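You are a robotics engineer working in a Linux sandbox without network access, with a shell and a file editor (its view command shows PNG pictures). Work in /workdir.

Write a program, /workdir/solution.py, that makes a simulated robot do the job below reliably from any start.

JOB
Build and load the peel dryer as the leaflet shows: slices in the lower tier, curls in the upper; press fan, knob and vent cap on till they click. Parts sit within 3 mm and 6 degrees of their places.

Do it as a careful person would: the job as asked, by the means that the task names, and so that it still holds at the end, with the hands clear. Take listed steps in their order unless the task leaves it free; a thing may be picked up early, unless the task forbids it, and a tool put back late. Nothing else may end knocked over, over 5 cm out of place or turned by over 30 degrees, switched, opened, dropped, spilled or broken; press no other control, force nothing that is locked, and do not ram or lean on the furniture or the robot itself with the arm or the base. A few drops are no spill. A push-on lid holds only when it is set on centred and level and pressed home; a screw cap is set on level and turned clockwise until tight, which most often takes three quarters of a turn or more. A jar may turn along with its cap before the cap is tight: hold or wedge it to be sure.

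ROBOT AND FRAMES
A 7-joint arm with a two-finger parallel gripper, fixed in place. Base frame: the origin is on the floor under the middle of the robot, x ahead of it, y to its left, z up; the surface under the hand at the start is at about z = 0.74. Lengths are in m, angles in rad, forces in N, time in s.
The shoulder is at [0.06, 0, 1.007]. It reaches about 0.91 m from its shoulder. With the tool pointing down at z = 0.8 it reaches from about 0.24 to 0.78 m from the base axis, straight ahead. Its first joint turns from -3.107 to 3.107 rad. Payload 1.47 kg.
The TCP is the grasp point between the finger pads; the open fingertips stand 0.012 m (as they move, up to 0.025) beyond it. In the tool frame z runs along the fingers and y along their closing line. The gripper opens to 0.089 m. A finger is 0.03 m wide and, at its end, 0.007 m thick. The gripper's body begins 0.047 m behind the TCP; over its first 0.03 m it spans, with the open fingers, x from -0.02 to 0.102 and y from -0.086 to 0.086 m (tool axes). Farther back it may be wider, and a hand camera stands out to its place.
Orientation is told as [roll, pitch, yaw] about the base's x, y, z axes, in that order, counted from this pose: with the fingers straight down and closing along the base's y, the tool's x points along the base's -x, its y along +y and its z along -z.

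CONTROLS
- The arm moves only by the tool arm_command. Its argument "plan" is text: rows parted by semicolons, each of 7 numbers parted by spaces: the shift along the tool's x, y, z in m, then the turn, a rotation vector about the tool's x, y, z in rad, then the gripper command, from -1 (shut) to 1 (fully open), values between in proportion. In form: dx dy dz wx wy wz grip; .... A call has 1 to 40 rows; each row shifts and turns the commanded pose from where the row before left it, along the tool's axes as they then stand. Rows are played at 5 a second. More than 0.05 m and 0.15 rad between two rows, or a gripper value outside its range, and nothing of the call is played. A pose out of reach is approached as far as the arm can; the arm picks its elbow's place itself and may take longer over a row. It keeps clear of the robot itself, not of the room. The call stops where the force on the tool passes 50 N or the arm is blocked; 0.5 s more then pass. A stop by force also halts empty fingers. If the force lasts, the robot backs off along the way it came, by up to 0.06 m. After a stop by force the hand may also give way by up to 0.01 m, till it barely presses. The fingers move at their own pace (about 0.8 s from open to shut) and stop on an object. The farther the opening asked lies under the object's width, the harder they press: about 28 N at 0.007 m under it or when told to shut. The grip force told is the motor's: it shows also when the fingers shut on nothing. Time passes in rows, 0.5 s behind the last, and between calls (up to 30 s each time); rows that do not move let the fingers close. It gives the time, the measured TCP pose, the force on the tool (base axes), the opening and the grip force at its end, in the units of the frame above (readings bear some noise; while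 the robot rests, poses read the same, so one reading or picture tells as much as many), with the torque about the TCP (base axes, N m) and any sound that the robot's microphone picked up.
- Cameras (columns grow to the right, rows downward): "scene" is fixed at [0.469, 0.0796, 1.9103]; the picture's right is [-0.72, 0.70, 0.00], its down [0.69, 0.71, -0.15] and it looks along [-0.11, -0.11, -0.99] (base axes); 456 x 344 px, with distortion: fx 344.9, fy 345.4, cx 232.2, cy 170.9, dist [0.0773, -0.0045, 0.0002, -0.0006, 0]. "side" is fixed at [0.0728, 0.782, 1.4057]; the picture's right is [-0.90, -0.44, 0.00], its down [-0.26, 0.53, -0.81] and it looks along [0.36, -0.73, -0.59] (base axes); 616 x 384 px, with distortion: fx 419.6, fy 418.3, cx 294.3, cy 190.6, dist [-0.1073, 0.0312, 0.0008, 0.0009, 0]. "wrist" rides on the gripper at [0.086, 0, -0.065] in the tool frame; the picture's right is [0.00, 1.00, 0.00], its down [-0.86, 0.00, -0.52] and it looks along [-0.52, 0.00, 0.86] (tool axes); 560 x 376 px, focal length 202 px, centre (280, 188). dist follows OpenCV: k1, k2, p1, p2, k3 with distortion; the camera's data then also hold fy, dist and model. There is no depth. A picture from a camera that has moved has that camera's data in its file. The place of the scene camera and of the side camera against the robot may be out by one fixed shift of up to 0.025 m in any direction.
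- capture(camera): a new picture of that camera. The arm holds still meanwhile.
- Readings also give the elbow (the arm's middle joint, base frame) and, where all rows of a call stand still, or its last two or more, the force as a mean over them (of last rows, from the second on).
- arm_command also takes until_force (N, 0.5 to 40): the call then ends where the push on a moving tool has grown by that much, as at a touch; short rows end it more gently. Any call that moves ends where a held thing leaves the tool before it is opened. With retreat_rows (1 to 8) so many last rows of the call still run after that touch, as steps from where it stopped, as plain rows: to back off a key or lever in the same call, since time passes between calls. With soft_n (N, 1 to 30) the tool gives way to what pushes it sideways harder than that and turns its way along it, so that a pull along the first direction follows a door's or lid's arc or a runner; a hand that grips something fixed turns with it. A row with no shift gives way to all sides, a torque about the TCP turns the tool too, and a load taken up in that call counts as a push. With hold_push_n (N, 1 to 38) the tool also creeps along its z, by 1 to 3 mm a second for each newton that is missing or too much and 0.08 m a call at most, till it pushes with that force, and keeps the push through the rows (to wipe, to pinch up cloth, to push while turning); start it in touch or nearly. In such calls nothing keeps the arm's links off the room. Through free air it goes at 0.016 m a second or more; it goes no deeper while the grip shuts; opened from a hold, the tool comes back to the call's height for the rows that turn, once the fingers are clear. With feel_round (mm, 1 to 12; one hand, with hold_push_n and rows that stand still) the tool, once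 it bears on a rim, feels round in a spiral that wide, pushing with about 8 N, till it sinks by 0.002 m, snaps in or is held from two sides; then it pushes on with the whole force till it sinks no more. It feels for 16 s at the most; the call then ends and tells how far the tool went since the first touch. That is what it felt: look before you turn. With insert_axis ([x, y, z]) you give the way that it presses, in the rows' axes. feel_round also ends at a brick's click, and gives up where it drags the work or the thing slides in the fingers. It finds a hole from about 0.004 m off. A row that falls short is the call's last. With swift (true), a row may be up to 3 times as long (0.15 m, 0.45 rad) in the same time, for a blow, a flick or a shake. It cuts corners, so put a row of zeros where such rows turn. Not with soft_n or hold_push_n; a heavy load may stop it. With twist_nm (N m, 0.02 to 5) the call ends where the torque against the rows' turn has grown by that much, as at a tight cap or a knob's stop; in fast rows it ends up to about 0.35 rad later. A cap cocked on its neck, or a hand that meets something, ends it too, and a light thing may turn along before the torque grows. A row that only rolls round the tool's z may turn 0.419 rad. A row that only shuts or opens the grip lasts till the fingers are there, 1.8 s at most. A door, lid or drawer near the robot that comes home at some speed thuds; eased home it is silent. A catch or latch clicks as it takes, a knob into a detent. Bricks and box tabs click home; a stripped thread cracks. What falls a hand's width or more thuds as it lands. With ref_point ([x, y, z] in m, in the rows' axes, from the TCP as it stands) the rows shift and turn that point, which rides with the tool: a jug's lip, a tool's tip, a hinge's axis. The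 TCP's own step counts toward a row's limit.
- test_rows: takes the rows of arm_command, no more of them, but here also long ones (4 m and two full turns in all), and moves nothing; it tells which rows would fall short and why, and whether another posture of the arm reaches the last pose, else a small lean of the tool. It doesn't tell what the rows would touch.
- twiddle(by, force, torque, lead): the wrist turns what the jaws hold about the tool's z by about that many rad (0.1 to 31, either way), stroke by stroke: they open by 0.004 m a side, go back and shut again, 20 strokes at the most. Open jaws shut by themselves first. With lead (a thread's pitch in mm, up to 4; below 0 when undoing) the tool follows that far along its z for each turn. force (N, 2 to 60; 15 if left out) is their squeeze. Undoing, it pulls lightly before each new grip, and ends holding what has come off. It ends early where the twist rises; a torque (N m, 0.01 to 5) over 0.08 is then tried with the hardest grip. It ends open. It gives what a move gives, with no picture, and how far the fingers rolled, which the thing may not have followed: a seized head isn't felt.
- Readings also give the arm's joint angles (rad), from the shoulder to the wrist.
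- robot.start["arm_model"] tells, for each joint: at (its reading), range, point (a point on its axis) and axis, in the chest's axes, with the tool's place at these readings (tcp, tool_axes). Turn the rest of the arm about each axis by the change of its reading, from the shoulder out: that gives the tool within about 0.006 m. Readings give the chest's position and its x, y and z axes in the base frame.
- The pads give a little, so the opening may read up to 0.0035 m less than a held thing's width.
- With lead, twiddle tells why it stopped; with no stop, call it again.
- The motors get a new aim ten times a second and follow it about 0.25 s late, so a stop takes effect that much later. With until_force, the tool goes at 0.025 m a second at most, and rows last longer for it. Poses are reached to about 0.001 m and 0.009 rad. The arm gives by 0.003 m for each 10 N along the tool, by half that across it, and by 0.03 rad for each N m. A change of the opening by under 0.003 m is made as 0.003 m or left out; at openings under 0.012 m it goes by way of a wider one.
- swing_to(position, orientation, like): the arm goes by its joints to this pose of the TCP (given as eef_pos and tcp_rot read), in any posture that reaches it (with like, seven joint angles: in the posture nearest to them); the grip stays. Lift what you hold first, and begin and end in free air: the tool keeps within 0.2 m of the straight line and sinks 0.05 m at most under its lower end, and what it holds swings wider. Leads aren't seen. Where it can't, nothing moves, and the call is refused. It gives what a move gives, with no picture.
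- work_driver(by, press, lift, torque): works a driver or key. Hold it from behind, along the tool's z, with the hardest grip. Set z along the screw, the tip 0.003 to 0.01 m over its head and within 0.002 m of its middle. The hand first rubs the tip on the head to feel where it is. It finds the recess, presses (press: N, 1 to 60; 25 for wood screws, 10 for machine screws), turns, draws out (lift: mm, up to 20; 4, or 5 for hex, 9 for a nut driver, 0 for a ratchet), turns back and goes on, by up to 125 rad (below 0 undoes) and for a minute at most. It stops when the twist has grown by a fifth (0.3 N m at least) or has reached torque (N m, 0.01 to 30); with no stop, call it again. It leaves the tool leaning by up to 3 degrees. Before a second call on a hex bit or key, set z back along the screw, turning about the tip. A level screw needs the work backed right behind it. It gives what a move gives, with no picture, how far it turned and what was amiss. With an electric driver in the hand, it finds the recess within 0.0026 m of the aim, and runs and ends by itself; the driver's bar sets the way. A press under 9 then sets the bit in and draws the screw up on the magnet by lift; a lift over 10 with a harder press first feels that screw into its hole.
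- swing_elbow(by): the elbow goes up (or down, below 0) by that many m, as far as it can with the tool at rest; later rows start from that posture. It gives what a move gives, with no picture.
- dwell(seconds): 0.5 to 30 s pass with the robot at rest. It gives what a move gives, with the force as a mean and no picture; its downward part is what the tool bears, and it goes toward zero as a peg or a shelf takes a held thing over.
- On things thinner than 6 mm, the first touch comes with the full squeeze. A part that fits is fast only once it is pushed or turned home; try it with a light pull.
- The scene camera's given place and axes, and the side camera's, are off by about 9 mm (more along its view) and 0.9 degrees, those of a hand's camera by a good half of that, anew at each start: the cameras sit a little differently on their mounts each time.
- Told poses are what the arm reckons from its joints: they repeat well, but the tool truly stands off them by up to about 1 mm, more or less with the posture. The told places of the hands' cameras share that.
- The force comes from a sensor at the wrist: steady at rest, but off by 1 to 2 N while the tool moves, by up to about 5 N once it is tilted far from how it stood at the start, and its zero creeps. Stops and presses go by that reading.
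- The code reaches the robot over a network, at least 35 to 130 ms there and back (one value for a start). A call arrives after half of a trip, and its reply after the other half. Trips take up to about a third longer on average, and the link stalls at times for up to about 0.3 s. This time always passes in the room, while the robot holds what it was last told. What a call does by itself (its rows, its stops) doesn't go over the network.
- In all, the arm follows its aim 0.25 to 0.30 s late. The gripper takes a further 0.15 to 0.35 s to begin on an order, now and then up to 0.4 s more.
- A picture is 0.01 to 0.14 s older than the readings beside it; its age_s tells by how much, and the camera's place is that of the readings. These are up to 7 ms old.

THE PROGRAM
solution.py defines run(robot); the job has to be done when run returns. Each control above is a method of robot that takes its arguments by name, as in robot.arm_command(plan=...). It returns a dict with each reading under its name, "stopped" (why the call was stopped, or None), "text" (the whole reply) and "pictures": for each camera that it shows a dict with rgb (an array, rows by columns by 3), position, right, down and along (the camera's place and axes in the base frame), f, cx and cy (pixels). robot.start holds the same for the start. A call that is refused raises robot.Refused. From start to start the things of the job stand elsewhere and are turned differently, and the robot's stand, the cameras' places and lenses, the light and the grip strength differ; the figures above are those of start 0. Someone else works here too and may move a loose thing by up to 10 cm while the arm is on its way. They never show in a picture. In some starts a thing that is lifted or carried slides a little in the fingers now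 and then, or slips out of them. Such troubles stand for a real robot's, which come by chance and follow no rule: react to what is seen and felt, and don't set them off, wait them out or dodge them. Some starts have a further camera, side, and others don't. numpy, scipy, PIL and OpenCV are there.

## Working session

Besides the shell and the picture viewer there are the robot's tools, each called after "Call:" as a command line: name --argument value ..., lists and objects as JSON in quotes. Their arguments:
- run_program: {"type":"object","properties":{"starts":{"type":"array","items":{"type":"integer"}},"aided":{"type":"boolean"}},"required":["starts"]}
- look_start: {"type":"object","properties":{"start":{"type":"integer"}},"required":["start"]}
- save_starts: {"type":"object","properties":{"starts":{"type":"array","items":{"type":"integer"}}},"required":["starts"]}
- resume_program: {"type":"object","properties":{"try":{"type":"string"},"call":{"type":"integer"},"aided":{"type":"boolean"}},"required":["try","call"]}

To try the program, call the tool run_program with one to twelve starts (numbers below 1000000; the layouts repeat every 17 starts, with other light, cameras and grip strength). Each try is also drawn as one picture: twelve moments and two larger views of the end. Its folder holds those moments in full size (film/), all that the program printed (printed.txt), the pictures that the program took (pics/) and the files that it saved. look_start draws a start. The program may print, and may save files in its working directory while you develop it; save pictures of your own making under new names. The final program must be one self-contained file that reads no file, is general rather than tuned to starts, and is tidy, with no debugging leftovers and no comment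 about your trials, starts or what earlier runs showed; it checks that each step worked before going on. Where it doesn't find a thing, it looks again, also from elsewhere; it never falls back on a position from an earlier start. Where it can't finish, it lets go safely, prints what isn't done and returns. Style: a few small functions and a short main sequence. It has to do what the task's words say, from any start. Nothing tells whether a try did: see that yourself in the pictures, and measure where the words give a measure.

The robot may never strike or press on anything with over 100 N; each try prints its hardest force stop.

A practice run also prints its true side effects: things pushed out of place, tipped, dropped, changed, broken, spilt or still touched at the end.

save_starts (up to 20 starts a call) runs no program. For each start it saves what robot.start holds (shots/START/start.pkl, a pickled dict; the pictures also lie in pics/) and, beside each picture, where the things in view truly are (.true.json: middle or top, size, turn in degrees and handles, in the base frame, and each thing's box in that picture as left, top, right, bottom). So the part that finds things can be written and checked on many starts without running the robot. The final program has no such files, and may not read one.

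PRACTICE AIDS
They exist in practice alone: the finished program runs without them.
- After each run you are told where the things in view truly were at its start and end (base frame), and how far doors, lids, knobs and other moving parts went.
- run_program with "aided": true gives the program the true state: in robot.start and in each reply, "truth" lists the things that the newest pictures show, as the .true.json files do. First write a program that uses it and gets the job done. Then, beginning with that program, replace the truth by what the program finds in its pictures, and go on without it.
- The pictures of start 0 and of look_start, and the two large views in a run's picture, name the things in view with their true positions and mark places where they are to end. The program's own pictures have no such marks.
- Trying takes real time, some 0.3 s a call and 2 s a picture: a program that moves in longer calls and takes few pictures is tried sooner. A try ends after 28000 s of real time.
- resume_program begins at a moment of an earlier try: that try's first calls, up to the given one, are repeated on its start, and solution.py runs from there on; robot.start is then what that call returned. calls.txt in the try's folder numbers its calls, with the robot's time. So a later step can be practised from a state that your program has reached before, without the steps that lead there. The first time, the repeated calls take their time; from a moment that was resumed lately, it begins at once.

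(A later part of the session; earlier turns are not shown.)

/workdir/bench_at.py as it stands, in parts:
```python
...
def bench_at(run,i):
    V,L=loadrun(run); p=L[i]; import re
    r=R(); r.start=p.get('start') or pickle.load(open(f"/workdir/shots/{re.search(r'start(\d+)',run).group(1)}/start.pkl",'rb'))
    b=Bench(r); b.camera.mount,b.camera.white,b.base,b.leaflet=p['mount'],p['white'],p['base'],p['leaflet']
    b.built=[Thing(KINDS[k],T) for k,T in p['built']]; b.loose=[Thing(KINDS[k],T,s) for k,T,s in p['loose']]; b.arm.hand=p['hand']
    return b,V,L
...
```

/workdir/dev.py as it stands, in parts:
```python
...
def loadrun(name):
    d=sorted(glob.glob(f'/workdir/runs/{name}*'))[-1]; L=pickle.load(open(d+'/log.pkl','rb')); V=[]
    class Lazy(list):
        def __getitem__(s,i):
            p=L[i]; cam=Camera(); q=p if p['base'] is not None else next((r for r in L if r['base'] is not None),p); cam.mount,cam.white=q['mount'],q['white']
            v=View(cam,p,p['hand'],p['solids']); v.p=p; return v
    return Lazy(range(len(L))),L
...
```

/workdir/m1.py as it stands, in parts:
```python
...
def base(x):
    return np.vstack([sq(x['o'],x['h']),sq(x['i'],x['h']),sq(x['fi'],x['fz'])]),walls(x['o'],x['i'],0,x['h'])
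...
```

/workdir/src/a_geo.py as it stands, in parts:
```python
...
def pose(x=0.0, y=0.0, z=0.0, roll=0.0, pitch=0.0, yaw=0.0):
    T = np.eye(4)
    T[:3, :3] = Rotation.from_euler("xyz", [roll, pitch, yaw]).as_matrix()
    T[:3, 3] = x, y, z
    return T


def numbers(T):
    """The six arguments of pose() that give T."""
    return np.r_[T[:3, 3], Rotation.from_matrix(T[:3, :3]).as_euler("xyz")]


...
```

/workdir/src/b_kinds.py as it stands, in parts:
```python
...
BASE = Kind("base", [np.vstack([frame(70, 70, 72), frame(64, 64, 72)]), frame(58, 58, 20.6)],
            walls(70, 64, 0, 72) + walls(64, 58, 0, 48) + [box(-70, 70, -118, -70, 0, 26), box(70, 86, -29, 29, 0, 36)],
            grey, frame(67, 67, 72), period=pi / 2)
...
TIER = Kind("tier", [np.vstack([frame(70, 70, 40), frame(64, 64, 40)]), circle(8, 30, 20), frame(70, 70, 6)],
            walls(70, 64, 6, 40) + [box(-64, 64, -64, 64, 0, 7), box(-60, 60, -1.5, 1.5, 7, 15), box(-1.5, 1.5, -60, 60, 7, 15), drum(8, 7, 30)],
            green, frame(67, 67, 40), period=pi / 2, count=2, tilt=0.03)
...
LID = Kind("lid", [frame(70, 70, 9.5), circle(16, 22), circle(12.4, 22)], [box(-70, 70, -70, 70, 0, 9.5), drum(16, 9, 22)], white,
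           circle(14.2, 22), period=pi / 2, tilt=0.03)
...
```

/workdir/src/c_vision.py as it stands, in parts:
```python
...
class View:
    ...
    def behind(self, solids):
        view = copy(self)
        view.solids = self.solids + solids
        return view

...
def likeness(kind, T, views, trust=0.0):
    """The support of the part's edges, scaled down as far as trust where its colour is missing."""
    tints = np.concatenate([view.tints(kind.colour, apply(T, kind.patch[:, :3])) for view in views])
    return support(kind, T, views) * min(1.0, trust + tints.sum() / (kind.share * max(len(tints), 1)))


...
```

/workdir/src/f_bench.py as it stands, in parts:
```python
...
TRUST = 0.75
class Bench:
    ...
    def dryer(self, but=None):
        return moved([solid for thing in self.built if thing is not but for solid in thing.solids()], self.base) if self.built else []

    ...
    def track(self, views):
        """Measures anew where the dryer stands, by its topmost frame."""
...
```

```bash
cd /workdir && cat src/g_job.py; cat debug.py src/debug.py 2>/dev/null
```

```text
# ---------------------------------------------------------------- planning

SPINS = np.arange(24) * pi / 12
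HOVER = 14
RETRIES = 8


def grip_pose(step, spin, lean, offset, rise):
    """The hand's pose on a part, with the fingers' low corner at the wanted height."""
    corner = np.copysign(min(15 * np.cos(lean), 1.5 / np.tan(abs(lean) + 1e-6)), lean)
    return (pose(yaw=spin) @ pose(corner + offset, 0, step.tips + rise, pitch=lean)
            @ pose(-np.copysign(15, lean), 0, fingertip(step.width)))


def spread(step, taking):
    """The opening with which the fingers come to a part or leave it."""
    return step.width + ((10 if step.soft else 16) if taking else (4.5 if step.soft else 9))


def top_view(kind, hand):
    return hand @ pose(50, 0, 200 if kind.radius > 50 else 150)


def seat_view(hand):
    return pose(z=80) @ hand @ pose(30)


def crowding(points, poses, solids):
    """A cost that grows as the hand comes near to things."""
    room = min(clearance(apply(T, points), solids) for T in poses)
    return np.inf if room < 0.2 else 6 / min(room, 12) - 0.5


def awkwardness(hand):
    """A cost for leaning the hand and for turning its camera toward the robot."""
    return 6 * np.arccos(min(hand[2, 2], 1)) + 0.3 * (1 + np.cos(numbers(hand)[5] - bearing(hand)))


def cheapest(options, extra):
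    """Of (cost, choice) pairs, the one that is cheapest with the extra cost added."""
    best = (np.inf, None)
    for cost, choice in sorted(options, key=lambda option: option[0]):
        if cost >= best[0]:
            break
        best = min(best, (cost + extra(choice, best[0] - cost), choice), key=lambda option: option[0])
    return best


def plan_seat(bench, step, held, seats):
    """The cost, and the seat turned as it suits the hand, for a part that sits in the hand at held."""
    points, solids = hand_points(spread(step, False)), bench.obstacles()

    def hand(seat):
        return bench.base @ seat @ pose(z=step.fall) @ inv(held)

    def extra(seat, limit):
        T = hand(seat)
        cost = crowding(points, [T, pose(z=15) @ T, T @ pose(z=25)], solids)
        return cost if cost < limit and bench.arm.reaches(T, seat_view(T)) else np.inf

    return cheapest([(awkwardness(hand(seat @ turn)), seat @ turn) for seat in seats for turn in step.kind.turns], extra)


def plan_grip(bench, step, part, seats, steady):
    """The hand's pose on the part that serves best both to take it and to seat it."""
    floor = box(-2000, 2000, -2000, 2000, 0, TABLE - 8 * (part.pose[2, 2] > 0.99))
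    points, solids, seating = hand_points(spread(step, True)), bench.obstacles(but=part) + [floor], {}

    def extra(choice, limit):
        T = part.pose @ grip_pose(step, *choice)
        if not bench.arm.reaches(T, pose(z=90) @ T, top_view(step.kind, T)):
            return np.inf
        cost = crowding(points, [T, T @ pose(z=20), T @ pose(z=45), pose(z=50) @ T, top_view(step.kind, T)], solids)
        shape = (choice[0] * bool(step.kind.period), *choice[1:])
        if cost < limit and shape not in seating:
            seating[shape] = plan_seat(bench, step, inv(grip_pose(step, *shape)), seats)[0]
        return cost + seating.get(shape, np.inf)

    def cost(choice):
        T = part.pose @ grip_pose(step, *choice)
        return awkwardness(T) + 0.5 * choice[3] + steady * angle(T, bench.arm.hand)

    spins = (pi / 2, -pi / 2) if step.kind is FILTER else SPINS
    leans = radians([0, 10, 20, 30, 37, 44, 50, 56, -10, -20, -30])
    choice = cheapest([(cost(choice), choice) for choice in product(spins, leans, step.offsets, (0, 2))], extra)[1]
    if choice is None:
        raise Trouble(f"there is no way to grip the {step.kind.name}")
    return grip_pose(step, *choice)


# ---------------------------------------------------------------- the work

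def choose(bench, step, seats):
    """The nearest part of the step's kind that can be gripped, and its grip; None if there is none."""
    parts = [thing for thing in bench.loose if thing.kind is step.kind]
    for part in sorted(parts, key=lambda thing: (thing.score < 0.6, apart(thing.pose, bench.base))):
        with suppress(Trouble):
            return part, plan_grip(bench, step, part, seats, 0)
    return None, None


def find(bench, step, seats):
    """Goes to look down on a part of the step's kind. Returns the part and the picture."""
    for _ in range(6):
        part, grip = choose(bench, step, seats)
        if part is None:
            bench.survey()
            continue
        bench.travel(top_view(step.kind, part.pose @ grip))
        view = bench.look()
        bench.refresh([view], 150)
        for thing in bench.loose:
            if thing.kind is step.kind and apart(thing.pose, part.pose) < 15:
                return thing, view
    raise Trouble(f"no {step.kind.name} was found that can be gripped")


def close(arm, step):
    """Shuts the fingers on the part: firmly, or on food just enough to hold it. Returns whether they have it."""
    if not step.soft:
        arm.grip(step.width - 8)
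        return abs(arm.opening - step.width) < 4
    asked = step.width - 2.3
    for _ in range(5):
        arm.grip(asked)
        if arm.squeeze > 3:
            return True
        asked -= min((4.3 - arm.squeeze) / 2.2, 1)
        arm.grip(step.width + 4)
    return False


def take(bench, step, seats):
    """Finds a part, measures it from two spots and lifts it."""
    arm = bench.arm
    part, top = find(bench, step, seats)
    arm.grip(spread(step, True))
    bench.travel(part.pose @ plan_grip(bench, step, part, seats, 1) @ pose(z=45))
    views = [view.behind(bench.dryer()) for view in (top, bench.look())]
    part.pose = settle(step.kind, part.pose, views, (0, -4, 4), TRUST).pose
    if support(step.kind, part.pose, views[1:]) < 0.35:
        raise Trouble(f"the {step.kind.name} has moved")
    hand = part.pose @ plan_grip(bench, step, part, seats, 3)
    bench.travel(hand @ pose(z=35))
    if not arm.move(hand, 2.5, until_force=5):
        arm.move(arm.hand @ pose(z=1.5))
        if norm((arm.hand - hand)[:3, 3]) > 6:
            raise Trouble(f"the fingers met something on the way to the {step.kind.name}")
    if not close(arm, step):
        raise Trouble(f"the fingers missed the {step.kind.name}")
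    bench.loose.remove(part)
    bench.held, bench.origin = Thing(step.kind, inv(arm.hand) @ part.pose), part.pose
    if not (arm.move(pose(z=25) @ arm.aim, 5) and arm.move(pose(z=max(TABLE + 60 - part.pose[2, 3], 35)) @ arm.aim)):
        raise Trouble(f"the {step.kind.name} did not lift")


def let_go(bench, step):
    arm = bench.arm
    arm.grip(max(spread(step, False), arm.opening + 4))
    bench.held = None
    arm.move(arm.aim @ pose(z=25), 5)
    arm.move(pose(z=40) @ arm.aim)


def standoff(kind, error):
    """How far above their places the points of a part are, given its pose in its seat's frame."""
    return apply(error, kind.bounds)[:, 2] - kind.bounds[:, 2]


def lower(bench, step, seat, attempt):
    """Leads the held part down into its seat, a little differently at each attempt. Returns whether it went in."""
    arm, kind, place, rest = bench.arm, step.kind, bench.base @ seat, bench.arm.force[2]
    nudge = pose(*0.6 * np.sqrt(attempt) * np.array([np.cos(2.4 * attempt), np.sin(2.4 * attempt)]))
    corner = nearest_turn(pose(), inv(seat) if kind is FILTER else inv(bench.held.pose) @ pose(yaw=pi / 4 + pi * attempt), kind.period)
    goal = step.fall if step.soft else step.fall - 4

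    def move(shift, pace, force):
        return arm.move(place @ nudge @ shift @ inv(bench.held.pose), pace, until_force=force)

    def height():
        if kind.radius > 50:
            bench.watch_held(bench.look())
        return standoff(kind, inv(place) @ arm.hand @ bench.held.pose).max()

    if step.way:
        passed = all(move(pose(z=step.entry) @ corner @ stage @ inv(corner), 1, 12) for stage in step.way)
        if not passed or arm.force[2] > rest + 7 or height() > step.entry - 1:
            return False
    else:
        move(pose(z=step.entry + 3), 2, 3)
    move(pose(z=goal), 0.6, 3)
    if step.clicks and height() > step.entry - 3:
        arm.feel_round()
    if height() > (step.fall + 2.5 if step.soft else step.entry - 2):
        return False
    if step.top and "snap" not in arm.sounds:
        arm.move(pose(z=goal - height()) @ arm.aim, 0.8, until_force=16)
        arm.move(arm.hand)
    return True


def seat_part(bench, step, seats):
    """Carries the held part to a seat, sets it in and lets go."""
    arm = bench.arm

    def hand(height):
        return bench.base @ seat @ pose(z=height) @ inv(bench.held.pose)

    for _ in range(3):
        seat, was = plan_seat(bench, step, bench.held.pose, seats)[1], bench.base
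        if seat is None:
            raise Trouble(f"the {step.kind.name} cannot be seated as it is held")
        bench.travel(seat_view(hand(step.fall)))
        above = bench.look()
        bench.watch_held(above)
        bench.track([above])
        if apart(was, bench.base) < 10:
            break
    for attempt in range(6):
        arm.move(hand(step.entry + HOVER), 5, until_force=4)
        near = bench.look()
        bench.watch_held(near)
        bench.track([near] if attempt else [above, near])
        if lower(bench, step, seat, attempt):
            return let_go(bench, step)
        arm.move(pose(z=step.entry + 4 - standoff(step.kind, inv(bench.base @ seat) @ arm.hand @ bench.held.pose).min()) @ arm.aim, 4)
    raise Trouble(f"the {step.kind.name} does not go in")


def press_home(bench, step):
    """Presses on the part's top with shut fingers, harder by stages. Returns whether it went home."""
    arm, top = bench.arm, bench.base @ step.seats[0] @ pose(*step.top) @ pose(z=fingertip(0))
    if "snap" in arm.sounds:
        return True
    bench.built = [thing for thing in bench.built if thing.kind is not step.kind]
    points, solids = hand_points(0), bench.obstacles()
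    hand = cheapest([(awkwardness(top @ turn), top @ turn) for turn in step.kind.turns],
                    lambda T, _: crowding(points, [T], solids) if arm.reaches(T, T @ pose(z=70)) else np.inf)[1]
    if hand is None:
        raise Trouble(f"the {step.kind.name} cannot be reached to press it")
    arm.grip(0)
    bench.travel(hand @ pose(z=70))
    arm.move(hand @ pose(z=step.entry + 2), 5, until_force=5)
    rest, touched = arm.force, not arm.move(hand @ pose(z=-4), 0.8, until_force=4)
    target = arm.hand
    while touched and "snap" not in arm.sounds and (arm.force - rest)[2] < 37 and (hand - target)[2, 3] < 18:
        if not step.clicks and (arm.hand - hand)[2, 3] < 0:
            break
        target = pose(*0.1 * (arm.force - rest)[:2], -1.5) @ target
        touched = arm.move(target, 0.75)
    home = "snap" in arm.sounds if step.clicks else touched and abs(arm.hand - hand)[2, 3] < 2
    arm.move(hand @ pose(z=70), 6)
    arm.grip(60)
    return home


def inspect(bench, step):
    """Looks the dryer over. Parts of the step that sit right count as built, others there as loose."""
    kind, middle = step.kind, np.mean(step.seats, axis=0)
    bench.built = [thing for thing in bench.built if not any(thing.pose is seat for seat in step.seats)]
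    outline, solids = apply(bench.base @ middle, kind.outline[:, :3]), bench.dryer()

    def spots(turn):
        above = pose(*(bench.base @ middle)[:3, 3], yaw=bearing(bench.base) + pi + turn)
        return [above @ pose(50, 0, 150, pitch=0.2), above @ pose(-35, 0, 120, pitch=0.2)]

    def cost(turn, _):
        eye = (spots(turn)[1] @ bench.camera.mount)[:3, 3]
        return 4 * hidden(outline, eye, solids).mean() if bench.arm.reaches(*spots(turn)) else np.inf

    views = bench.look_from(spots(cheapest([(abs(turn), turn) for turn in np.arange(-4, 4) * pi / 4], cost)[1] or 0))
    if not views:
        raise Trouble("the dryer cannot be looked over")
    if kind not in (TIER, LID):
        bench.track(views)
    views, found = [view.behind(bench.dryer()) for view in views], []
    starts = [bench.base @ seat for seat in step.seats] + views[0].search(kind, bench.base @ middle, 75)
    for thing in sorted((settle(kind, T, views, np.arange(0, step.entry + 3, 4), TRUST) for T in starts), key=lambda thing: -thing.score):
        if thing.score > SURE and all(apart(thing.pose, other.pose) > kind.radius for other in found):
            found.append(thing)
    bench.loose = [thing for thing in bench.loose if thing.kind is not kind or apart(thing.pose, bench.base @ middle) > 75]
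    for thing in found:
        seat = min(step.seats, key=lambda seat: apart(bench.base @ seat, thing.pose))
        error = inv(bench.base @ seat) @ thing.pose
        say('    found', kind.name, _n(error), round(thing.score, 2))
        if apart(error, pose()) < (2.2 if kind is CURL else 8) and np.abs(standoff(kind, error)).max() < (step.entry if step.top else 4):
            bench.built.append(Thing(kind, seat))
        else:
            bench.loose.append(thing)


def recover(bench, step):
    """Sets down what the hand holds where it came from, and takes the hand clear."""
    arm = bench.arm
    if bench.held:
        back = bench.origin @ inv(bench.held.pose)
        with suppress(Trouble):
            if arm.holds():
                arm.move(pose(z=40) @ arm.aim)
                bench.travel(pose(z=70) @ back)
        with suppress(Trouble):
            if arm.holds() and arm.move(pose(z=(back - arm.aim)[2, 3] + 12) @ arm.aim, 5, until_force=4):
                arm.move(pose(z=-17) @ arm.aim, 0.8, until_force=3)
        bench.loose.append(Thing(step.kind, bench.origin))
    let_go(bench, step)


def carry_out(bench, step):
    """Does one step of the leaflet, trying again until it is seen, felt or heard to be done."""
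    def free():
        return [seat for seat in step.seats if not any(thing.pose is seat for thing in bench.built)]

    bench.arm.sounds = ""
    for _ in range(len(step.seats) + RETRIES):
        try:
            if free():
                take(bench, step, free())
                seat_part(bench, step, free())
            if step.top and press_home(bench, step):
                return bench.built.append(Thing(step.kind, step.seats[0]))
        except Trouble as trouble:
            print(f"Trying again: {trouble}.")
            recover(bench, step)
        inspect(bench, step)
        if not free() and not step.top:
            return None
    raise Trouble(f"the {step.kind.name} could not be fitted")


def run(robot):
    bench, left = Bench(robot), list(STEPS)
    try:
        bench.begin()
        while left:
            carry_out(bench, left[0])
            left.pop(0)
        print("The dryer is built and loaded.")
    except (Trouble, robot.Refused) as trouble:
        print(f"Stopped: {trouble}. Not done: {', '.join(step.kind.name for step in left)}.")


# ---- development only
import pickle, time, traceback
LOG, TRUE = [], {}
np.set_printoptions(suppress=True, linewidth=250)
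def _n(T): return (numbers(T) * [1, 1, 1, 57.3, 57.3, 57.3]).round(1).tolist()
_out = open('log.txt', 'w')
def say(*a): print(*a, file=_out, flush=True)
def _wrap(owner, name, after=None, before=None):
    get = (lambda: owner[name]) if isinstance(owner, dict) else (lambda: getattr(owner, name))
    f = get()
    def g(*a, **k):
        state = before(*a, **k) if before else None
        try: r = f(*a, **k)
        except Trouble as t:
            say('   !!', name, t); raise
        if after: after(r, state, *a, **k)
        return r
    owner.__setitem__(name, g) if isinstance(owner, dict) else setattr(owner, name, g)
CALLS, FORCES = [0], []
def _read(r, s, arm, reply):
    arm.last = reply; CALLS[0] += 1; FORCES.append(reply['force'][2])
    if reply.get('heard') or reply.get('stopped'): say('      heard', reply.get('heard'), 'stopped', reply.get('stopped'), reply['force'], reply.get('torque'))
_wrap(Arm, 'read', _read)
def _truth(b, kind, T):
    names = {'air filter': FILTER, 'fan guard': GUARD, 'drying tier': TIER, 'mandarin slice': SLICE, 'peel curl': CURL, 'dryer lid': LID, 'fan': FAN, 'vent cap': CAP}
    mid = apply(T, [0, 0, kind.bounds[:, 2].max() / 2])
    d = [np.multiply(t['centre'], 1000) - mid for t in TRUE.get('last') or [] if names.get(t['name']) is kind and 'centre' in t]
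    return (min(d, key=norm) @ b.arm.hand[:3, :3]).round(1).tolist() if d else ''
def _look(v, s, b):
    CALLS[0] += 1
    v.index = len(LOG)
    LOG.append(dict(rgb=(v.image * 255).round().astype(np.uint8), f=v.focal, cx=v.centre[0], cy=v.centre[1], hand=v.hand, opening=b.arm.opening, solids=v.solids,
                    base=b.base, held=b.held and (b.held.kind.name, b.held.pose), built=[(t.kind.name, t.pose) for t in b.built],
                    loose=[(t.kind.name, t.pose, t.score) for t in b.loose], mount=b.camera.mount, white=b.camera.white, leaflet=b.leaflet,
                    asked=b.arm.asked, origin=b.origin, aim=b.arm.aim, truth=TRUE.get('last'), start={k: v for k, v in b.arm.robot.start.items() if k not in ('pictures', 'truth')}))
    say('    pic', v.index, 'call', CALLS[0] - 1, 't', b.arm.last['time'], _n(v.hand))
_wrap(Bench, 'look', _look)
_wrap(Bench, 'travel')
_wrap(Bench, 'refresh', lambda r, s, b, v, span: say('    loose', [(t.kind.name, *t.pose[:3, 3].round().astype(int).tolist(), round(np.degrees(np.arccos(min(1, t.pose[2, 2])))), round(float(t.score), 2)) for t in b.loose if span > 200 or not any(t is o for o in s)]), lambda b, v, span: list(b.loose))
_wrap(Bench, 'begin', lambda r, s, b: say('BEGIN base', _n(b.base), 'mount', _n(inv(Camera().mount) @ b.camera.mount), 'leaflet', len(b.leaflet)))
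def _track(r, s, b, views):
    top = [t for t in b.built if t.kind in (BASE, TIER, LID)][-1]
    say('    track', top.kind.name, _n(inv(s @ top.pose) @ b.base @ top.pose), round(likeness(top.kind, b.base @ top.pose, [v.behind(b.dryer(but=top)) for v in views], TRUST), 2))
_wrap(Bench, 'track', _track, lambda b, v: b.base)
_wrap(Bench, 'watch_held', lambda r, s, b, *v: say('    held', _n(b.held.pose @ inv(s))[3:], (b.held.pose - s)[:3, 3].round(1).tolist(), round(b.held.score, 2), 'open', round(b.arm.opening, 1), b.arm.squeeze, 'true', _truth(b, b.held.kind, b.arm.hand @ b.held.pose)), lambda b, *v: b.held.pose)
_wrap(Arm, "move", lambda r, s, arm, T, *a, **k: (k or a == (0.75,)) and say('      move', a, k, r, 'left', (T - arm.hand)[:3, 3].round(1).tolist(), 'F', arm.last['force']))
_wrap(Arm, 'grip', lambda r, s, arm, o: say('      grip', round(o, 1), '->', round(arm.opening, 1), arm.squeeze))
_wrap(Arm, 'feel_round', lambda r, s, arm: say('      feel', (arm.hand - s)[:3, 3].round(1)), lambda arm: arm.hand)
_wrap(globals(), 'press_home', lambda r, s, b, step: say('  pressed', r, b.arm.sounds, 'max', max(FORCES, default=0)), lambda *a: FORCES.clear())
_wrap(globals(), 'lower', lambda r, s, b, step, seat, k: say('    lower', k, r, _n(inv(b.base @ seat) @ b.arm.hand @ b.held.pose)))
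_wrap(globals(), 'plan_grip', lambda r, s, b, step, part, *a: say('    grip plan', _n(r), 'part', _n(part.pose), 'cpu', round(time.process_time() - s, 1)), lambda *a: time.process_time())
_wrap(globals(), 'carry_out', None, lambda b, step: say('STEP', step.kind.name))
for _name in ('take', 'seat_part', 'press_home', 'recover', 'let_go'):
    _wrap(globals(), _name, None, lambda *a, _name=_name: say('  ' + _name, 'call', CALLS[0] - 1))
_wrap(globals(), 'inspect', lambda r, s, b, step: say('  inspect', sum(t.kind is step.kind for t in b.built), 'built'))
RETRIES = 3
_carry = carry_out
def carry_out(bench, step):
    try: _carry(bench, step)
    except Trouble as t:
        print('SKIP', t)
        if step.kind in (TIER, LID): raise
_run = run
def run(robot):
    t = time.time()
    capture = robot.capture
    class Spy:
        def __getattr__(s, n): return getattr(robot0, n)
        def capture(s, **k):
            r = capture(**k); TRUE['last'] = r.get('truth'); return r
    robot0, robot = robot, Spy()
    try: _run(robot)
    except Exception:
        say(traceback.format_exc()); print(traceback.format_exc()[-600:])
    finally:
        pickle.dump(LOG, open('log.pkl', 'wb')); print('real', round(time.time() - t), 'cpu', round(time.process_time()), 'pics', len(LOG))
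```

```bash
cd /workdir && cat dev.py bench_at.py resume.py step.sh x0.py; cat t.py; ls runs; cat data.py | head -60
```

```text
import glob,time,pickle
for f in sorted(glob.glob('/workdir/src/[a-z]_*.py')): exec(compile(open(f).read(),f,'exec'))
from montage import montage
np.set_printoptions(suppress=True,linewidth=200)
def mkview(cam,p):
    H=pose(*np.multiply(p['eef_pos'],1000),*p['tcp_rot'])
    v=View(cam,p,H,moved(hand_solids(p['opening']*1000),H)); v.name=p['name']; v.p=p; return v
def show(v,kind,T,half=None,out=300,gain=1.3,dots=True):
    half=half or kind.radius*1.5
    c=apply(T,[0,0,kind.outline[0,2]]);u=v.project(c);d=apply(inv(v.hand@v.camera.mount),c)[2];s=out/(2*half*v.focal/d)
    im=cv2.warpAffine(np.clip(v.image[...,::-1]/v.camera.white[::-1]*180*gain,0,255).astype(np.uint8),np.array([[s,0,out/2-s*u[0]],[0,s,out/2-s*u[1]]]),(out,out),flags=cv2.INTER_CUBIC)
    if dots:
        for a in (v.trace(kind,T)[1]-u)*s+out/2: cv2.circle(im,(int(a[0]*16),int(a[1]*16)),14,(255,0,255),-1,cv2.LINE_AA,4)
    return im
NAMES={'peel dryer base':BASE,'air filter':FILTER,'fan guard':GUARD,'drying tier':TIER,'mandarin slice':SLICE,'peel curl':CURL,'dryer lid':LID,'fan':FAN,'vent cap':CAP}
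def truepose(t):
    T=pose(t['centre'][0]*1000,t['centre'][1]*1000,t['centre'][2]*1000-t['size'][2]*500,yaw=radians(t['yaw']))
    return T@pose(-8,24) if t['name']=='peel dryer base' else T
def loadcal(n):
    from data import DATA
    L,TR=DATA[n]; cam=Camera(); cam.mount,cam.white,B=pickle.load(open('/workdir/cal.pkl','rb'))[n]
    V=[mkview(cam,p) for p in L]
    for v in V: v.solids=v.solids+moved(BASE.solids,B)
    return cam,V,TR,B
KINDS={k.name:k for k in LOOSE+[BASE,LEAFLET]}
def loadrun(name):
    d=sorted(glob.glob(f'/workdir/runs/{name}*'))[-1]; L=pickle.load(open(d+'/log.pkl','rb')); V=[]
    class Lazy(list):
        def __getitem__(s,i):
            p=L[i]; cam=Camera(); q=p if p['base'] is not None else next((r for r in L if r['base'] is not None),p); cam.mount,cam.white=q['mount'],q['white']
            v=View(cam,p,p['hand'],p['solids']); v.p=p; return v
    return Lazy(range(len(L))),L
def overlay(v,things,scale=2,gain=1.2):
    im=cv2.resize(np.clip(v.p['rgb'][...,::-1]*gain,0,255).astype(np.uint8),None,fx=scale,fy=scale,interpolation=cv2.INTER_CUBIC)
    for k,T in things:
        for a in (v.trace(k,T)[1]+.5)*scale-.5: cv2.circle(im,(int(a[0]*16),int(a[1]*16)),14,(255,0,255),-1,cv2.LINE_AA,4)
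    return im
def heldview(v): return v.in_hand(hand_solids(v.p['opening']))
from dev import *
class R: pass
def bench_at(run,i):
    V,L=loadrun(run); p=L[i]; import re
    r=R(); r.start=p.get('start') or pickle.load(open(f"/workdir/shots/{re.search(r'start(\d+)',run).group(1)}/start.pkl",'rb'))
    b=Bench(r); b.camera.mount,b.camera.white,b.base,b.leaflet=p['mount'],p['white'],p['base'],p['leaflet']
    b.built=[Thing(KINDS[k],T) for k,T in p['built']]; b.loose=[Thing(KINDS[k],T,s) for k,T,s in p['loose']]; b.arm.hand=p['hand']
    return b,V,L
if __name__=='__main__':
    b,V,L=bench_at('014_start8',12)
    for t in b.loose: print(t.kind.name,numbers(t.pose)[:3].round(),round(np.hypot(t.pose[0,3]-60,t.pose[1,3])))
    knob=[t for t in b.loose if t.kind is KNOB][0]; step=STEPS[1]
    b.loose=[t for t in b.loose if t.kind is not FILTER]
    for lean in (30,37,44,50,55):
        for spin in SPINS:
            T=knob.pose@grip_pose(step,spin,radians(lean),0,0)
            ok=[b.arm.reaches(x) for x in (T,pose(z=90)@T,top_view(KNOB,T))]
            if ok[0]: print(lean,round(np.degrees(spin)),ok,round(clearance(apply(T,hand_points(43)),b.obstacles(but=knob)),1),plan_seat(b,step,inv(grip_pose(step,0,radians(lean),0,0)),step.seats)[0])
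"""usage: resume.py run picindex script.py  -> solution.py that restores the bench as it was at that picture and runs script's main(bench)"""
import sys,pickle,base64,glob,subprocess,re,numpy as np
run,i,script=sys.argv[1],int(sys.argv[2]),sys.argv[3]
d=sorted(glob.glob(f'/workdir/runs/{run}*'))[-1]; p=pickle.load(open(d+'/log.pkl','rb'))[i]
state={k:p.get(k) for k in ('hand','opening','base','held','built','loose','mount','white','leaflet','asked','origin','aim')}
n=int(re.search(r'start(\d+)',d).group(1))
state['start']=p.get('start') or {k:v for k,v in pickle.load(open(f'/workdir/shots/{n}/start.pkl','rb')).items() if k!='pictures'}
call=int(re.search(rf'pic {i} call (\d+)',open(d+'/log.txt').read()).group(1))
subprocess.run('sh build.sh',shell=True)
open('solution.py','a').write(f'''
import base64
STATE=pickle.loads(base64.b64decode({base64.b64encode(pickle.dumps(state))!r}))
KINDS={{k.name:k for k in LOOSE+[BASE]}}
class Proxy:
    def __init__(s,r): s.r=r; s.start={{**STATE['start'],**r.start}}; s.start.update(eef_pos=(STATE['hand'][:3,3]/1000).tolist(),tcp_rot=numbers(STATE['hand'])[3:].tolist(),opening=STATE['opening']/1000)
    def __getattr__(s,n): return getattr(s.r,n)
def run(robot):
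    b=Bench(Proxy(robot)); S=STATE
    b.camera.mount,b.camera.white,b.base,b.leaflet,b.origin=S['mount'],S['white'],S['base'],S['leaflet'],S['origin']
    TRUE['robot']=robot
    b.built=[Thing(KINDS[k],T) for k,T in S['built']]; b.loose=[Thing(KINDS[k],T,s) for k,T,s in S['loose']]
    b.held=S['held'] and Thing(KINDS[S['held'][0]],S['held'][1])
    b.arm.asked=S['asked'] if S['asked'] is not None else max(0,S['opening']-8*bool(S['held']))
    b.arm.play(np.zeros((1,6)))
    try: main(b)
    except Exception: print(traceback.format_exc()[-900:])
    finally: pickle.dump(LOG, open('log.pkl', 'wb'))
'''+open(script).read())
print('resume',d.split('/')[-1],'call',call)
# usage: step.sh run step [n-th] [width]
awk -v s="STEP $2" -v n=${3:-1} '/^STEP/{on=0} $0==s{c++; if(c==n)on=1} on' /workdir/runs/$1/log.txt | grep -v "    loose" | sed 's/stopped in row [0-9]*: the force on the tool changed by as much as was asked; the commanded pose now lies on the row.s line, as far along as the tool got/TOUCH/; s/heard None stopped//; s/{.until_force.: \([0-9.]*\)}/\1N/; s/, /,/g' | cut -c1-${4:-150}
def main(b):
    arm=b.arm; step=STEP; k=step.kind; h=k.bounds[:,2].max()
    def measure():
        above=pose(*(b.base@np.mean(step.seats,axis=0))[:3,3],yaw=bearing(b.base)+pi)
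        vs=b.look_from([above@pose(50,0,150,pitch=.2),above@pose(-35,0,120,pitch=.2)]); b.track(vs); vs=[v.behind(b.dryer()) for v in vs]
        out=[inv(b.base@s)@fit(k,settle(k,b.base@s,vs,(0,),TRUST).pose*[[1,1,1,1],[1,1,1,1],[1,1,1,0],[1,1,1,1]]+np.diag([0,0,1,0])@np.outer(np.ones(4),[0,0,0,1])*(b.base@s)[2,3],vs,[3,3,.2,.002,.002,0]) for s in step.seats]
        print([T[:2,3].round(1).tolist() for T in out]); return out
    b.built=[t for t in b.built if t.kind is not k]
    E=measure()
    for force,d in ((2,(3,0)),(3,(-3,0)),(2,(0,-3))):
        arm.grip(0)
        for s,e in list(zip(step.seats,E))[:2]:
            c=(b.base@s@e)[:3,3]; H=pose(*c+[0,0,h+fingertip(0)],yaw=bearing(b.base)+pi)
            b.travel(H@pose(z=50)); arm.move(H@pose(z=3),5,until_force=4); f0=arm.force
            arm.move(H@pose(z=-4),.3,until_force=2); t=arm.hand; f1=arm.force-f0
            arm.move(pose(*b.base[:2,:2]@d)@arm.aim,.4,hold_push_n=force); f2=arm.force-f0; t2=arm.hand; arm.aim=arm.hand
            print('  ',force,d,'touch',(t-H)[2,3].round(1),f1.round(1),'moved',((t2-t)[:3,3]@b.base[:3,:3]).round(1),f2.round(1),arm.stopped[:60])
            arm.move(H@pose(z=50),5)
        arm.grip(60); E=measure()
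from bench_at import *
out={}
for run in ('018_start0','018_start1','018_start4','018_start8'):
    V,L=loadrun(run)
    for i,p in enumerate(L[:-2]):
        if p['held'] and L[i-1]['held'] and not L[i-2]['held']:
            b,_,_=bench_at(run,i-1); b0=b.base
            two=L[i+1]['base']
            b.base=b0@pose(1.5,-1.5,yaw=.01); b.track([V[i]])
            top=[t for t in b.built if t.kind in (BASE,TIER,LID)][-1]
            d=numbers(inv(two@top.pose)@b.base@top.pose); e=numbers(inv(b0@top.pose)@b.base@top.pose)
            out.setdefault(p['held'][0],[]).append((norm(d[:2]),abs(d[2]),abs(np.degrees(d[5])),norm(e[:2]),likeness(top.kind,b.base@top.pose,[V[i].behind(b.dryer(but=top))],TRUST)))
for k,o in out.items(): print(k,len(o),np.max(o,0).round(2)[:4],np.min(o,0)[4].round(2))
002_start0
003_start0
004_start0
005_start0
006_start0
007_start0
008_start0
009_start0
010_start0
011_start0
011_start1
011_start2
011_start3
011_start4
011_start5
011_start6
011_start7
011_start8
012_start10
012_start11
012_start12
012_start13
012_start14
012_start15
012_start16
012_start17
012_start19
012_start20
012_start23
012_start9
013_start0
014_start0
014_start1
014_start4
014_start8
015_start0
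016_start0
017_start1
018_start0
018_start1
018_start4
018_start8
019_start0
020_start0
import glob,pickle,os
DATA={}
for f in sorted(glob.glob('/workdir/runs/01[12]_*/data.pkl')):
    n=int(f.split('start')[1].split('/')[0]); DATA[n]=pickle.load(open(f,'rb'))
DATA=dict(sorted(DATA.items(),key=lambda k:k[0]%17))
```

```bash
cd /workdir && cat t2.py; echo ------; cat t3.py; echo -----; cat t4.py; ls runs/018_start1 runs/018_start1/film; grep -n "STEP\|!!\|heard" runs/018_start1/log.txt | head -80
```

```text
from dev import *
from data import *
import sys
from multiprocessing import Pool
cv2.setNumThreads(1)
def one(n):
    cam,V,TR,B=loadcal(n); S=[v for v in V if v.name in('survey','first')]
    t=time.time()
    C=[c for v in S for c in v.search(LEAFLET,pose(*B[:2,3],TABLE,yaw=bearing(B)),450)[:2]]
    F=[fit(LEAFLET,c,S,[20,20,2,.005,.02,.1]) for c in C]
    sc=[support(LEAFLET,f,S) for f in F]; LF=F[np.argmax(sc)]
    for v in S: v.solids=v.solids+moved(LEAFLET.solids,LF)
    out=[]
    for k in LOOSE:
        found=[]
        for v in S:
            eye=v.hand@pose(-40)
            for c in v.search(k,pose(*eye[:2,3],TABLE+(14 if k is SLICE else 6)),330):
                if any(apart(c,f)<3 for _,f in found): continue
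                T=fit(k,c,S,[6,6,6,.002,.002,.1]); found.append((likeness(k,T,S),T))
        out+=[(s,k.name,T) for s,T in found]
    return n,max(sc),LF,out,time.time()-t
if __name__=='__main__':
    R=Pool(2).map(one,list(DATA)); pickle.dump(R,open('survey.pkl','wb'))
------
from dev import *
from data import *
import collections
R=pickle.load(open('survey.pkl','rb')); TRU=collections.defaultdict(list); FAL=collections.defaultdict(list)
for n,ls,LF,out,t in R:
    print(n,round(ls,2),round(t),end=' | ')
    TR=DATA[n][1]
    for k in LOOSE:
        true=[np.multiply(t['centre'],1000) for t in TR if NAMES[t['name']] is k]; mine=sorted([(s,T) for s,kn,T in out if kn==k.name],key=lambda a:-a[0])
        if k is KNOB: true=[mine[0][1][:3,3]]
        for c in true: TRU[k.name].append((round(float(max([s for s,T in mine if norm(T[:2,3]-c[:2])<7],default=0)),2),n))
        FAL[k.name].append((round(float(max([s for s,T in mine if all(norm(T[:2,3]-c[:2])>k.radius for c in true)],default=0)),2),n))
print()
for k in TRU: print(k,'true',sorted(TRU[k])[:6],'false',sorted(FAL[k])[::-1][:4])
-----
from dev import *
V,L=loadrun('013')
for i in (12,21):
    v=V[i]; k,T=KINDS[L[i]['held'][0]],L[i]['held'][1]; h=heldview(v)
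    F=fit(k,T,[h],[2,2,.3,.003,.003,.1]); print(likeness(k,F,[h]),numbers(inv(T)@F).round(2))
S=[V[i] for i in range(6)]
for z in (740,748,756): t=settle(FILTER,pose(568,-431,z,yaw=-1.57),S); print(t.pose[:3,3],t.score)
t=settle(FILTER,pose(568,-431,748,yaw=-1.57),[V[10],V[11]],(0,-4,4)); print(t.pose[:3,3],t.score)
runs/018_start1:
calls.txt
film
film.png
log.pkl
log.txt
pics
printed.txt
solution.py

runs/018_start1/film:
00_0s.png
01_72s.png
02_96s.png
03_194s.png
04_404s.png
05_667s.png
06_832s.png
07_1143s.png
08_1564s.png
09_2061s.png
10_2318s.png
11_2665s.png
13:STEP filter
25:      heard thud stopped the held thing left the tool; the commanded pose is now the measured one [0.4, 4.2, 1.7] [-0.41, 0.06, -0.01]
26:   !! travel the part slipped out of the fingers
27:   !! seat_part the part slipped out of the fingers
69:   !! take no filter was found that can be gripped
114:   !! take no filter was found that can be gripped
159:   !! take no filter was found that can be gripped
167:   !! carry_out the filter could not be fitted
168:STEP knob
188:      heard None stopped stopped in row 21: the force on the tool changed by as much as was asked; the commanded pose now lies on the row's line, as far along as the tool got [0.1, -0.9, 0.9] [0.1, 0.01, 0.04]
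197:      heard None stopped stopped in row 16: the force on the tool changed by as much as was asked; the commanded pose now lies on the row's line, as far along as the tool got [-0.2, -0.5, 0.4] [0.05, -0.01, 0.01]
203:      heard snap stopped None [-4.7, -5.1, 19.5] [-0.15, 0.18, 0.01]
207:STEP fan
227:      heard None stopped stopped in row 10: the force on the tool changed by as much as was asked; the commanded pose now lies on the row's line, as far along as the tool got [0.1, -0.6, -0.1] [0.08, -0.02, 0.0]
229:      heard None stopped stopped in row 3: it sank and bears again, or is held from two sides; the commanded pose is now the measured one [-0.1, -0.7, 0.4] [0.07, -0.04, 0.01]
238:      heard None stopped stopped in row 17: the force on the tool changed by as much as was asked; the commanded pose now lies on the row's line, as far along as the tool got [-0.3, -0.7, 0.4] [0.08, -0.04, 0.0]
245:      heard snap stopped None [-5.3, -6.2, 23.0] [-0.11, 0.19, 0.01]
249:STEP guard
275:      heard None stopped stopped in row 32: the force on the tool changed by as much as was asked; the commanded pose now lies on the row's line, as far along as the tool got [0.4, -0.1, -0.4] [0.05, 0.02, -0.01]
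287:STEP tier
313:      heard None stopped stopped in row 7: the force on the tool changed by as much as was asked; the commanded pose now lies on the row's line, as far along as the tool got [0.5, -0.7, 0.1] [0.15, 0.11, 0.01]
324:STEP slice
334:      heard None stopped stopped in row 3: the held thing left the tool; the commanded pose is now the measured one [0.5, -0.4, 0.0] [0.06, 0.06, 0.02]
450:STEP tier
476:      heard None stopped stopped in row 4: the force on the tool changed by as much as was asked; the commanded pose now lies on the row's line, as far along as the tool got [-1.0, -1.0, 0.1] [0.18, 0.0, 0.02]
492:      heard None stopped stopped in row 5: the force on the tool changed by as much as was asked; the commanded pose now lies on the row's line, as far along as the tool got [0.2, -1.7, 0.3] [0.19, 0.07, -0.01]
508:      heard None stopped stopped in row 4: the force on the tool changed by as much as was asked; the commanded pose now lies on the row's line, as far along as the tool got [0.1, -1.5, 0.0] [0.17, 0.05, 0.02]
524:      heard None stopped stopped in row 4: the force on the tool changed by as much as was asked; the commanded pose now lies on the row's line, as far along as the tool got [0.2, -1.2, 0.1] [0.1, -0.03, -0.04]
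540:      heard None stopped stopped in row 5: the force on the tool changed by as much as was asked; the commanded pose now lies on the row's line, as far along as the tool got [0.0, -3.1, 0.2] [0.07, 0.06, -0.03]
557:   !! seat_part the tier does not go in
560:      heard None stopped stopped in row 11: the force on the tool changed by as much as was asked; the commanded pose now lies on the row's line, as far along as the tool got [0.3, -0.9, -1.1] [0.14, 0.07, -0.02]
592:      heard None stopped stopped in row 7: the force on the tool changed by as much as was asked; the commanded pose now lies on the row's line, as far along as the tool got [0.2, -0.8, -0.5] [0.09, -0.09, -0.01]
603:STEP curl
651:      heard None stopped stopped in row 14: the force on the tool changed by as much as was asked; the commanded pose now lies on the row's line, as far along as the tool got [0.3, 0.0, -0.8] [-0.02, 0.04, 0.0]
726:   !! plan_grip there is no way to grip the curl
727:   !! plan_grip there is no way to grip the curl
734:   !! plan_grip there is no way to grip the curl
735:   !! plan_grip there is no way to grip the curl
742:   !! plan_grip there is no way to grip the curl
743:   !! plan_grip there is no way to grip the curl
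750:   !! plan_grip there is no way to grip the curl
757:   !! plan_grip there is no way to grip the curl
758:   !! take there is no way to grip the curl
770:STEP lid
796:      heard None stopped stopped in row 5: the force on the tool changed by as much as was asked; the commanded pose now lies on the row's line, as far along as the tool got [1.2, -0.6, -1.0] [0.11, 0.2, -0.01]
807:STEP cap
819:      heard thud stopped the held thing left the tool; the commanded pose is now the measured one [0.0, -0.7, -1.6] [0.07, 0.01, 0.0]
820:   !! travel the part slipped out of the fingers
821:   !! seat_part the part slipped out of the fingers
824:      heard thud, thud stopped None [0.7, -0.5, -1.1] [0.05, 0.1, -0.01]
864:   !! take no cap was found that can be gripped
909:   !! take no cap was found that can be gripped
954:   !! take no cap was found that can be gripped
962:   !! carry_out the cap could not be fitted
```

```bash
cd /workdir && cat > t.py <<'E'
from bench_at import *
out={}
for run in ('018_start0','018_start1','018_start4','018_start8'):
    V,L=loadrun(run)
    for i,p in enumerate(L[:-2]):
        if p['held'] and L[i-1]['held'] and not L[i-2]['held']:
            b,_,_=bench_at(run,i-1); b0=b.base
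            two=L[i+1]['base']
            b.base=b0@pose(1.5,-1.5,yaw=.01)
            try: b.track([V[i]])
            except Trouble: print('fail',run,i,p['held'][0]); continue
            top=[t for t in b.built if t.kind in (BASE,TIER,LID)][-1]
            d=numbers(inv(two@top.pose)@b.base@top.pose); e=numbers(inv(b0@top.pose)@b.base@top.pose)
            out.setdefault(p['held'][0],[]).append((norm(d[:2]),abs(d[2]),abs(np.degrees(d[5])),norm(e[:2]),likeness(top.kind,b.base@top.pose,[V[i].behind(b.dryer(but=top))],TRUST)))
for k,o in out.items(): print(k,len(o),np.max(o,0).round(2)[:4],np.min(o,0)[4].round(2))
E
time python t.py; sh step.sh 018_start0 slice 1 | head -60
```

```text
fail 018_start0 97 lid
fail 018_start1 230 lid
fail 018_start4 127 lid
fail 018_start8 113 lid
filter 4 [0.31 0.13 0.09 0.78] 0.85
knob 4 [0.15 0.22 0.14 0.51] 0.62
fan 4 [0.31 0.16 0.08 0.32] 0.78
guard 4 [5.68 0.38 0.07 6.12] 0.49
tier 9 [38.49  0.48  0.16 38.49] 0.48
slice 16 [0.74 0.36 0.21 1.12] 0.68
curl 16 [1.03 0.36 0.24 1.31] 0.53
STEP slice
  take call 195
    grip plan [-9.5,5.5,25.3,0.0,0.0,150.0] part [362.6,-187.9,754.8,-0.0,0.0,0.0] cpu 5.0
    pic 38 call 197 t 380.5 [309.5,-157.6,930.6,0.0,0.1,150.1]
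      grip 59 -> 59.2 0.0
    grip plan [12.9,-3.4,27.5,0.0,10.0,165.0] part [362.0,-185.7,755.0,5.5,11.4,-1.7] cpu 3.6
    pic 39 call 200 t 389.5 [381.0,-194.6,824.0,-2.5,-2.5,162.6]
    grip plan [-10.6,2.8,25.3,0.0,0.0,165.0] part [363.2,-186.2,756.0,-0.0,-0.0,-1.7] cpu 1.9
      move (2.5,) 5N True left [0.7,0.2,0.4] F [0.0,0.0,-0.2]
      grip 46.7 -> 47.7 3.5
  seat_part call 205
    pic 40 call 208 t 404.9 [465.1,-22.1,925.3,-0.2,0.3,136.7]
    held [-0.0,-0.0,-0.0] [0.0,-0.2,0.0] 0.73 open 47.7 3.9 true [-0.0,0.8,-1.0]
    track tier [0.5,-0.2,0.0,-0.0,-0.0,0.1] 0.77
      move (5,) 4N True left [-0.8,-0.1,-0.3] F [0.2,0.1,-0.7]
    pic 41 call 210 t 408.9 [487.5,-43.6,861.0,-0.3,0.2,136.7]
    held [-0.0,0.0,-0.0] [0.0,-0.1,0.0] 0.75 open 47.7 3.6 true [0.5,0.9,-0.7]
    track tier [0.2,0.0,0.4,-0.0,-0.0,0.0] 0.78
      move (2,) 3N True left [0.1,-0.3,-0.4] F [-0.1,-0.1,-0.9]
      move (0.6,) 3N True left [-0.1,-0.4,-0.4] F [-0.1,0.3,-0.7]
    lower 0 True [-0.1,0.5,7.4,0.2,-0.1,-0.1]
  let_go call 212
      grip 53.5 -> 53.1 0.0
    pic 42 call 217 t 419.6 [413.2,-18.0,964.5,0.2,11.6,177.0]
    pic 43 call 219 t 421.0 [498.4,-22.8,933.6,0.1,11.2,176.9]
    track tier [-0.2,0.2,0.3,0.1,0.0,-0.2] 0.87
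    found slice [0.3,-0.4,-0.4,-0.0,-0.0,0.0] 0.94
  inspect 1 built
  take call 219
    grip plan [-10.6,2.8,25.3,0.0,0.0,165.0] part [363.5,-269.1,754.2,-0.0,-0.0,0.0] cpu 4.4
    pic 44 call 221 t 430.6 [305.4,-252.9,929.5,-0.2,0.0,165.0]
      grip 59 -> 59.2 0.0
    grip plan [10.6,-2.8,25.3,0.0,0.0,165.0] part [363.0,-266.2,754.5,0.0,-0.0,-0.0] cpu 3.3
    pic 45 call 224 t 439.6 [373.4,-269.0,824.3,-0.2,-0.1,165.0]
    grip plan [10.6,-2.8,25.3,0.0,0.0,165.0] part [362.9,-266.5,756.1,-0.0,-0.0,0.0] cpu 2.0
      move (2.5,) 5N True left [-0.1,-0.5,-0.5] F [0.0,0.0,-0.9]
      grip 46.7 -> 47.7 3.4
  seat_part call 229
    pic 46 call 232 t 455.0 [417.9,23.3,926.4,0.1,-0.2,136.7]
    held [0.0,-0.0,-0.0] [0.1,0.3,0.0] 0.81 open 47.7 3.6 true [-0.1,-1.2,-0.5]
    track tier [0.1,-0.3,-0.4,-0.0,-0.0,0.1] 0.78
      move (5,) 4N True left [-0.3,0.1,0.7] F [0.1,0.4,-1.1]
    pic 47 call 234 t 458.9 [440.2,2.1,860.9,-0.3,0.1,136.7]
    held [0.0,-0.0,-0.0] [0.1,0.0,0.0] 0.85 open 47.7 2.9 true [0.3,-0.9,-1.0]
    track tier [0.3,0.0,0.3,-0.0,-0.0,0.0] 0.81
      move (2,) 3N True left [-0.4,-0.4,0.9] F [-0.1,0.3,-0.9]
      move (0.6,) 3N True left [-0.1,-0.3,0.6] F [0.0,0.3,-1.0]
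    lower 0 True [0.0,0.4,6.4,0.2,-0.2,0.1]
  let_go call 236
      grip 53.5 -> 53.1 0.1
    pic 48 call 241 t 469.5 [413.0,-19.1,963.8,0.1,11.5,177.0]
    pic 49 call 243 t 471.0 [497.9,-22.5,933.8,0.1,11.2,176.9]
    track tier [-0.0,0.2,-0.1,0.0,0.0,-0.0] 0.88
    found slice [0.3,-0.5,-0.5,-0.0,-0.0,0.0] 0.95
    found slice [-0.5,1.1,-0.6,-0.0,-0.0,0.0] 0.92
  inspect 2 built
  take call 243
    grip plan [-7.8,7.8,25.3,0.0,0.0,135.0] part [363.0,-348.8,754.3,0.0,-0.0,-0.0] cpu 3.4
    pic 50 call 245 t 480.1 [320.3,-305.0,929.3,0.1,0.1,135.2]
      grip 59 -> 59.2 0.0
real	0m11.927s
user	0m10.386s
sys	0m1.588s
```

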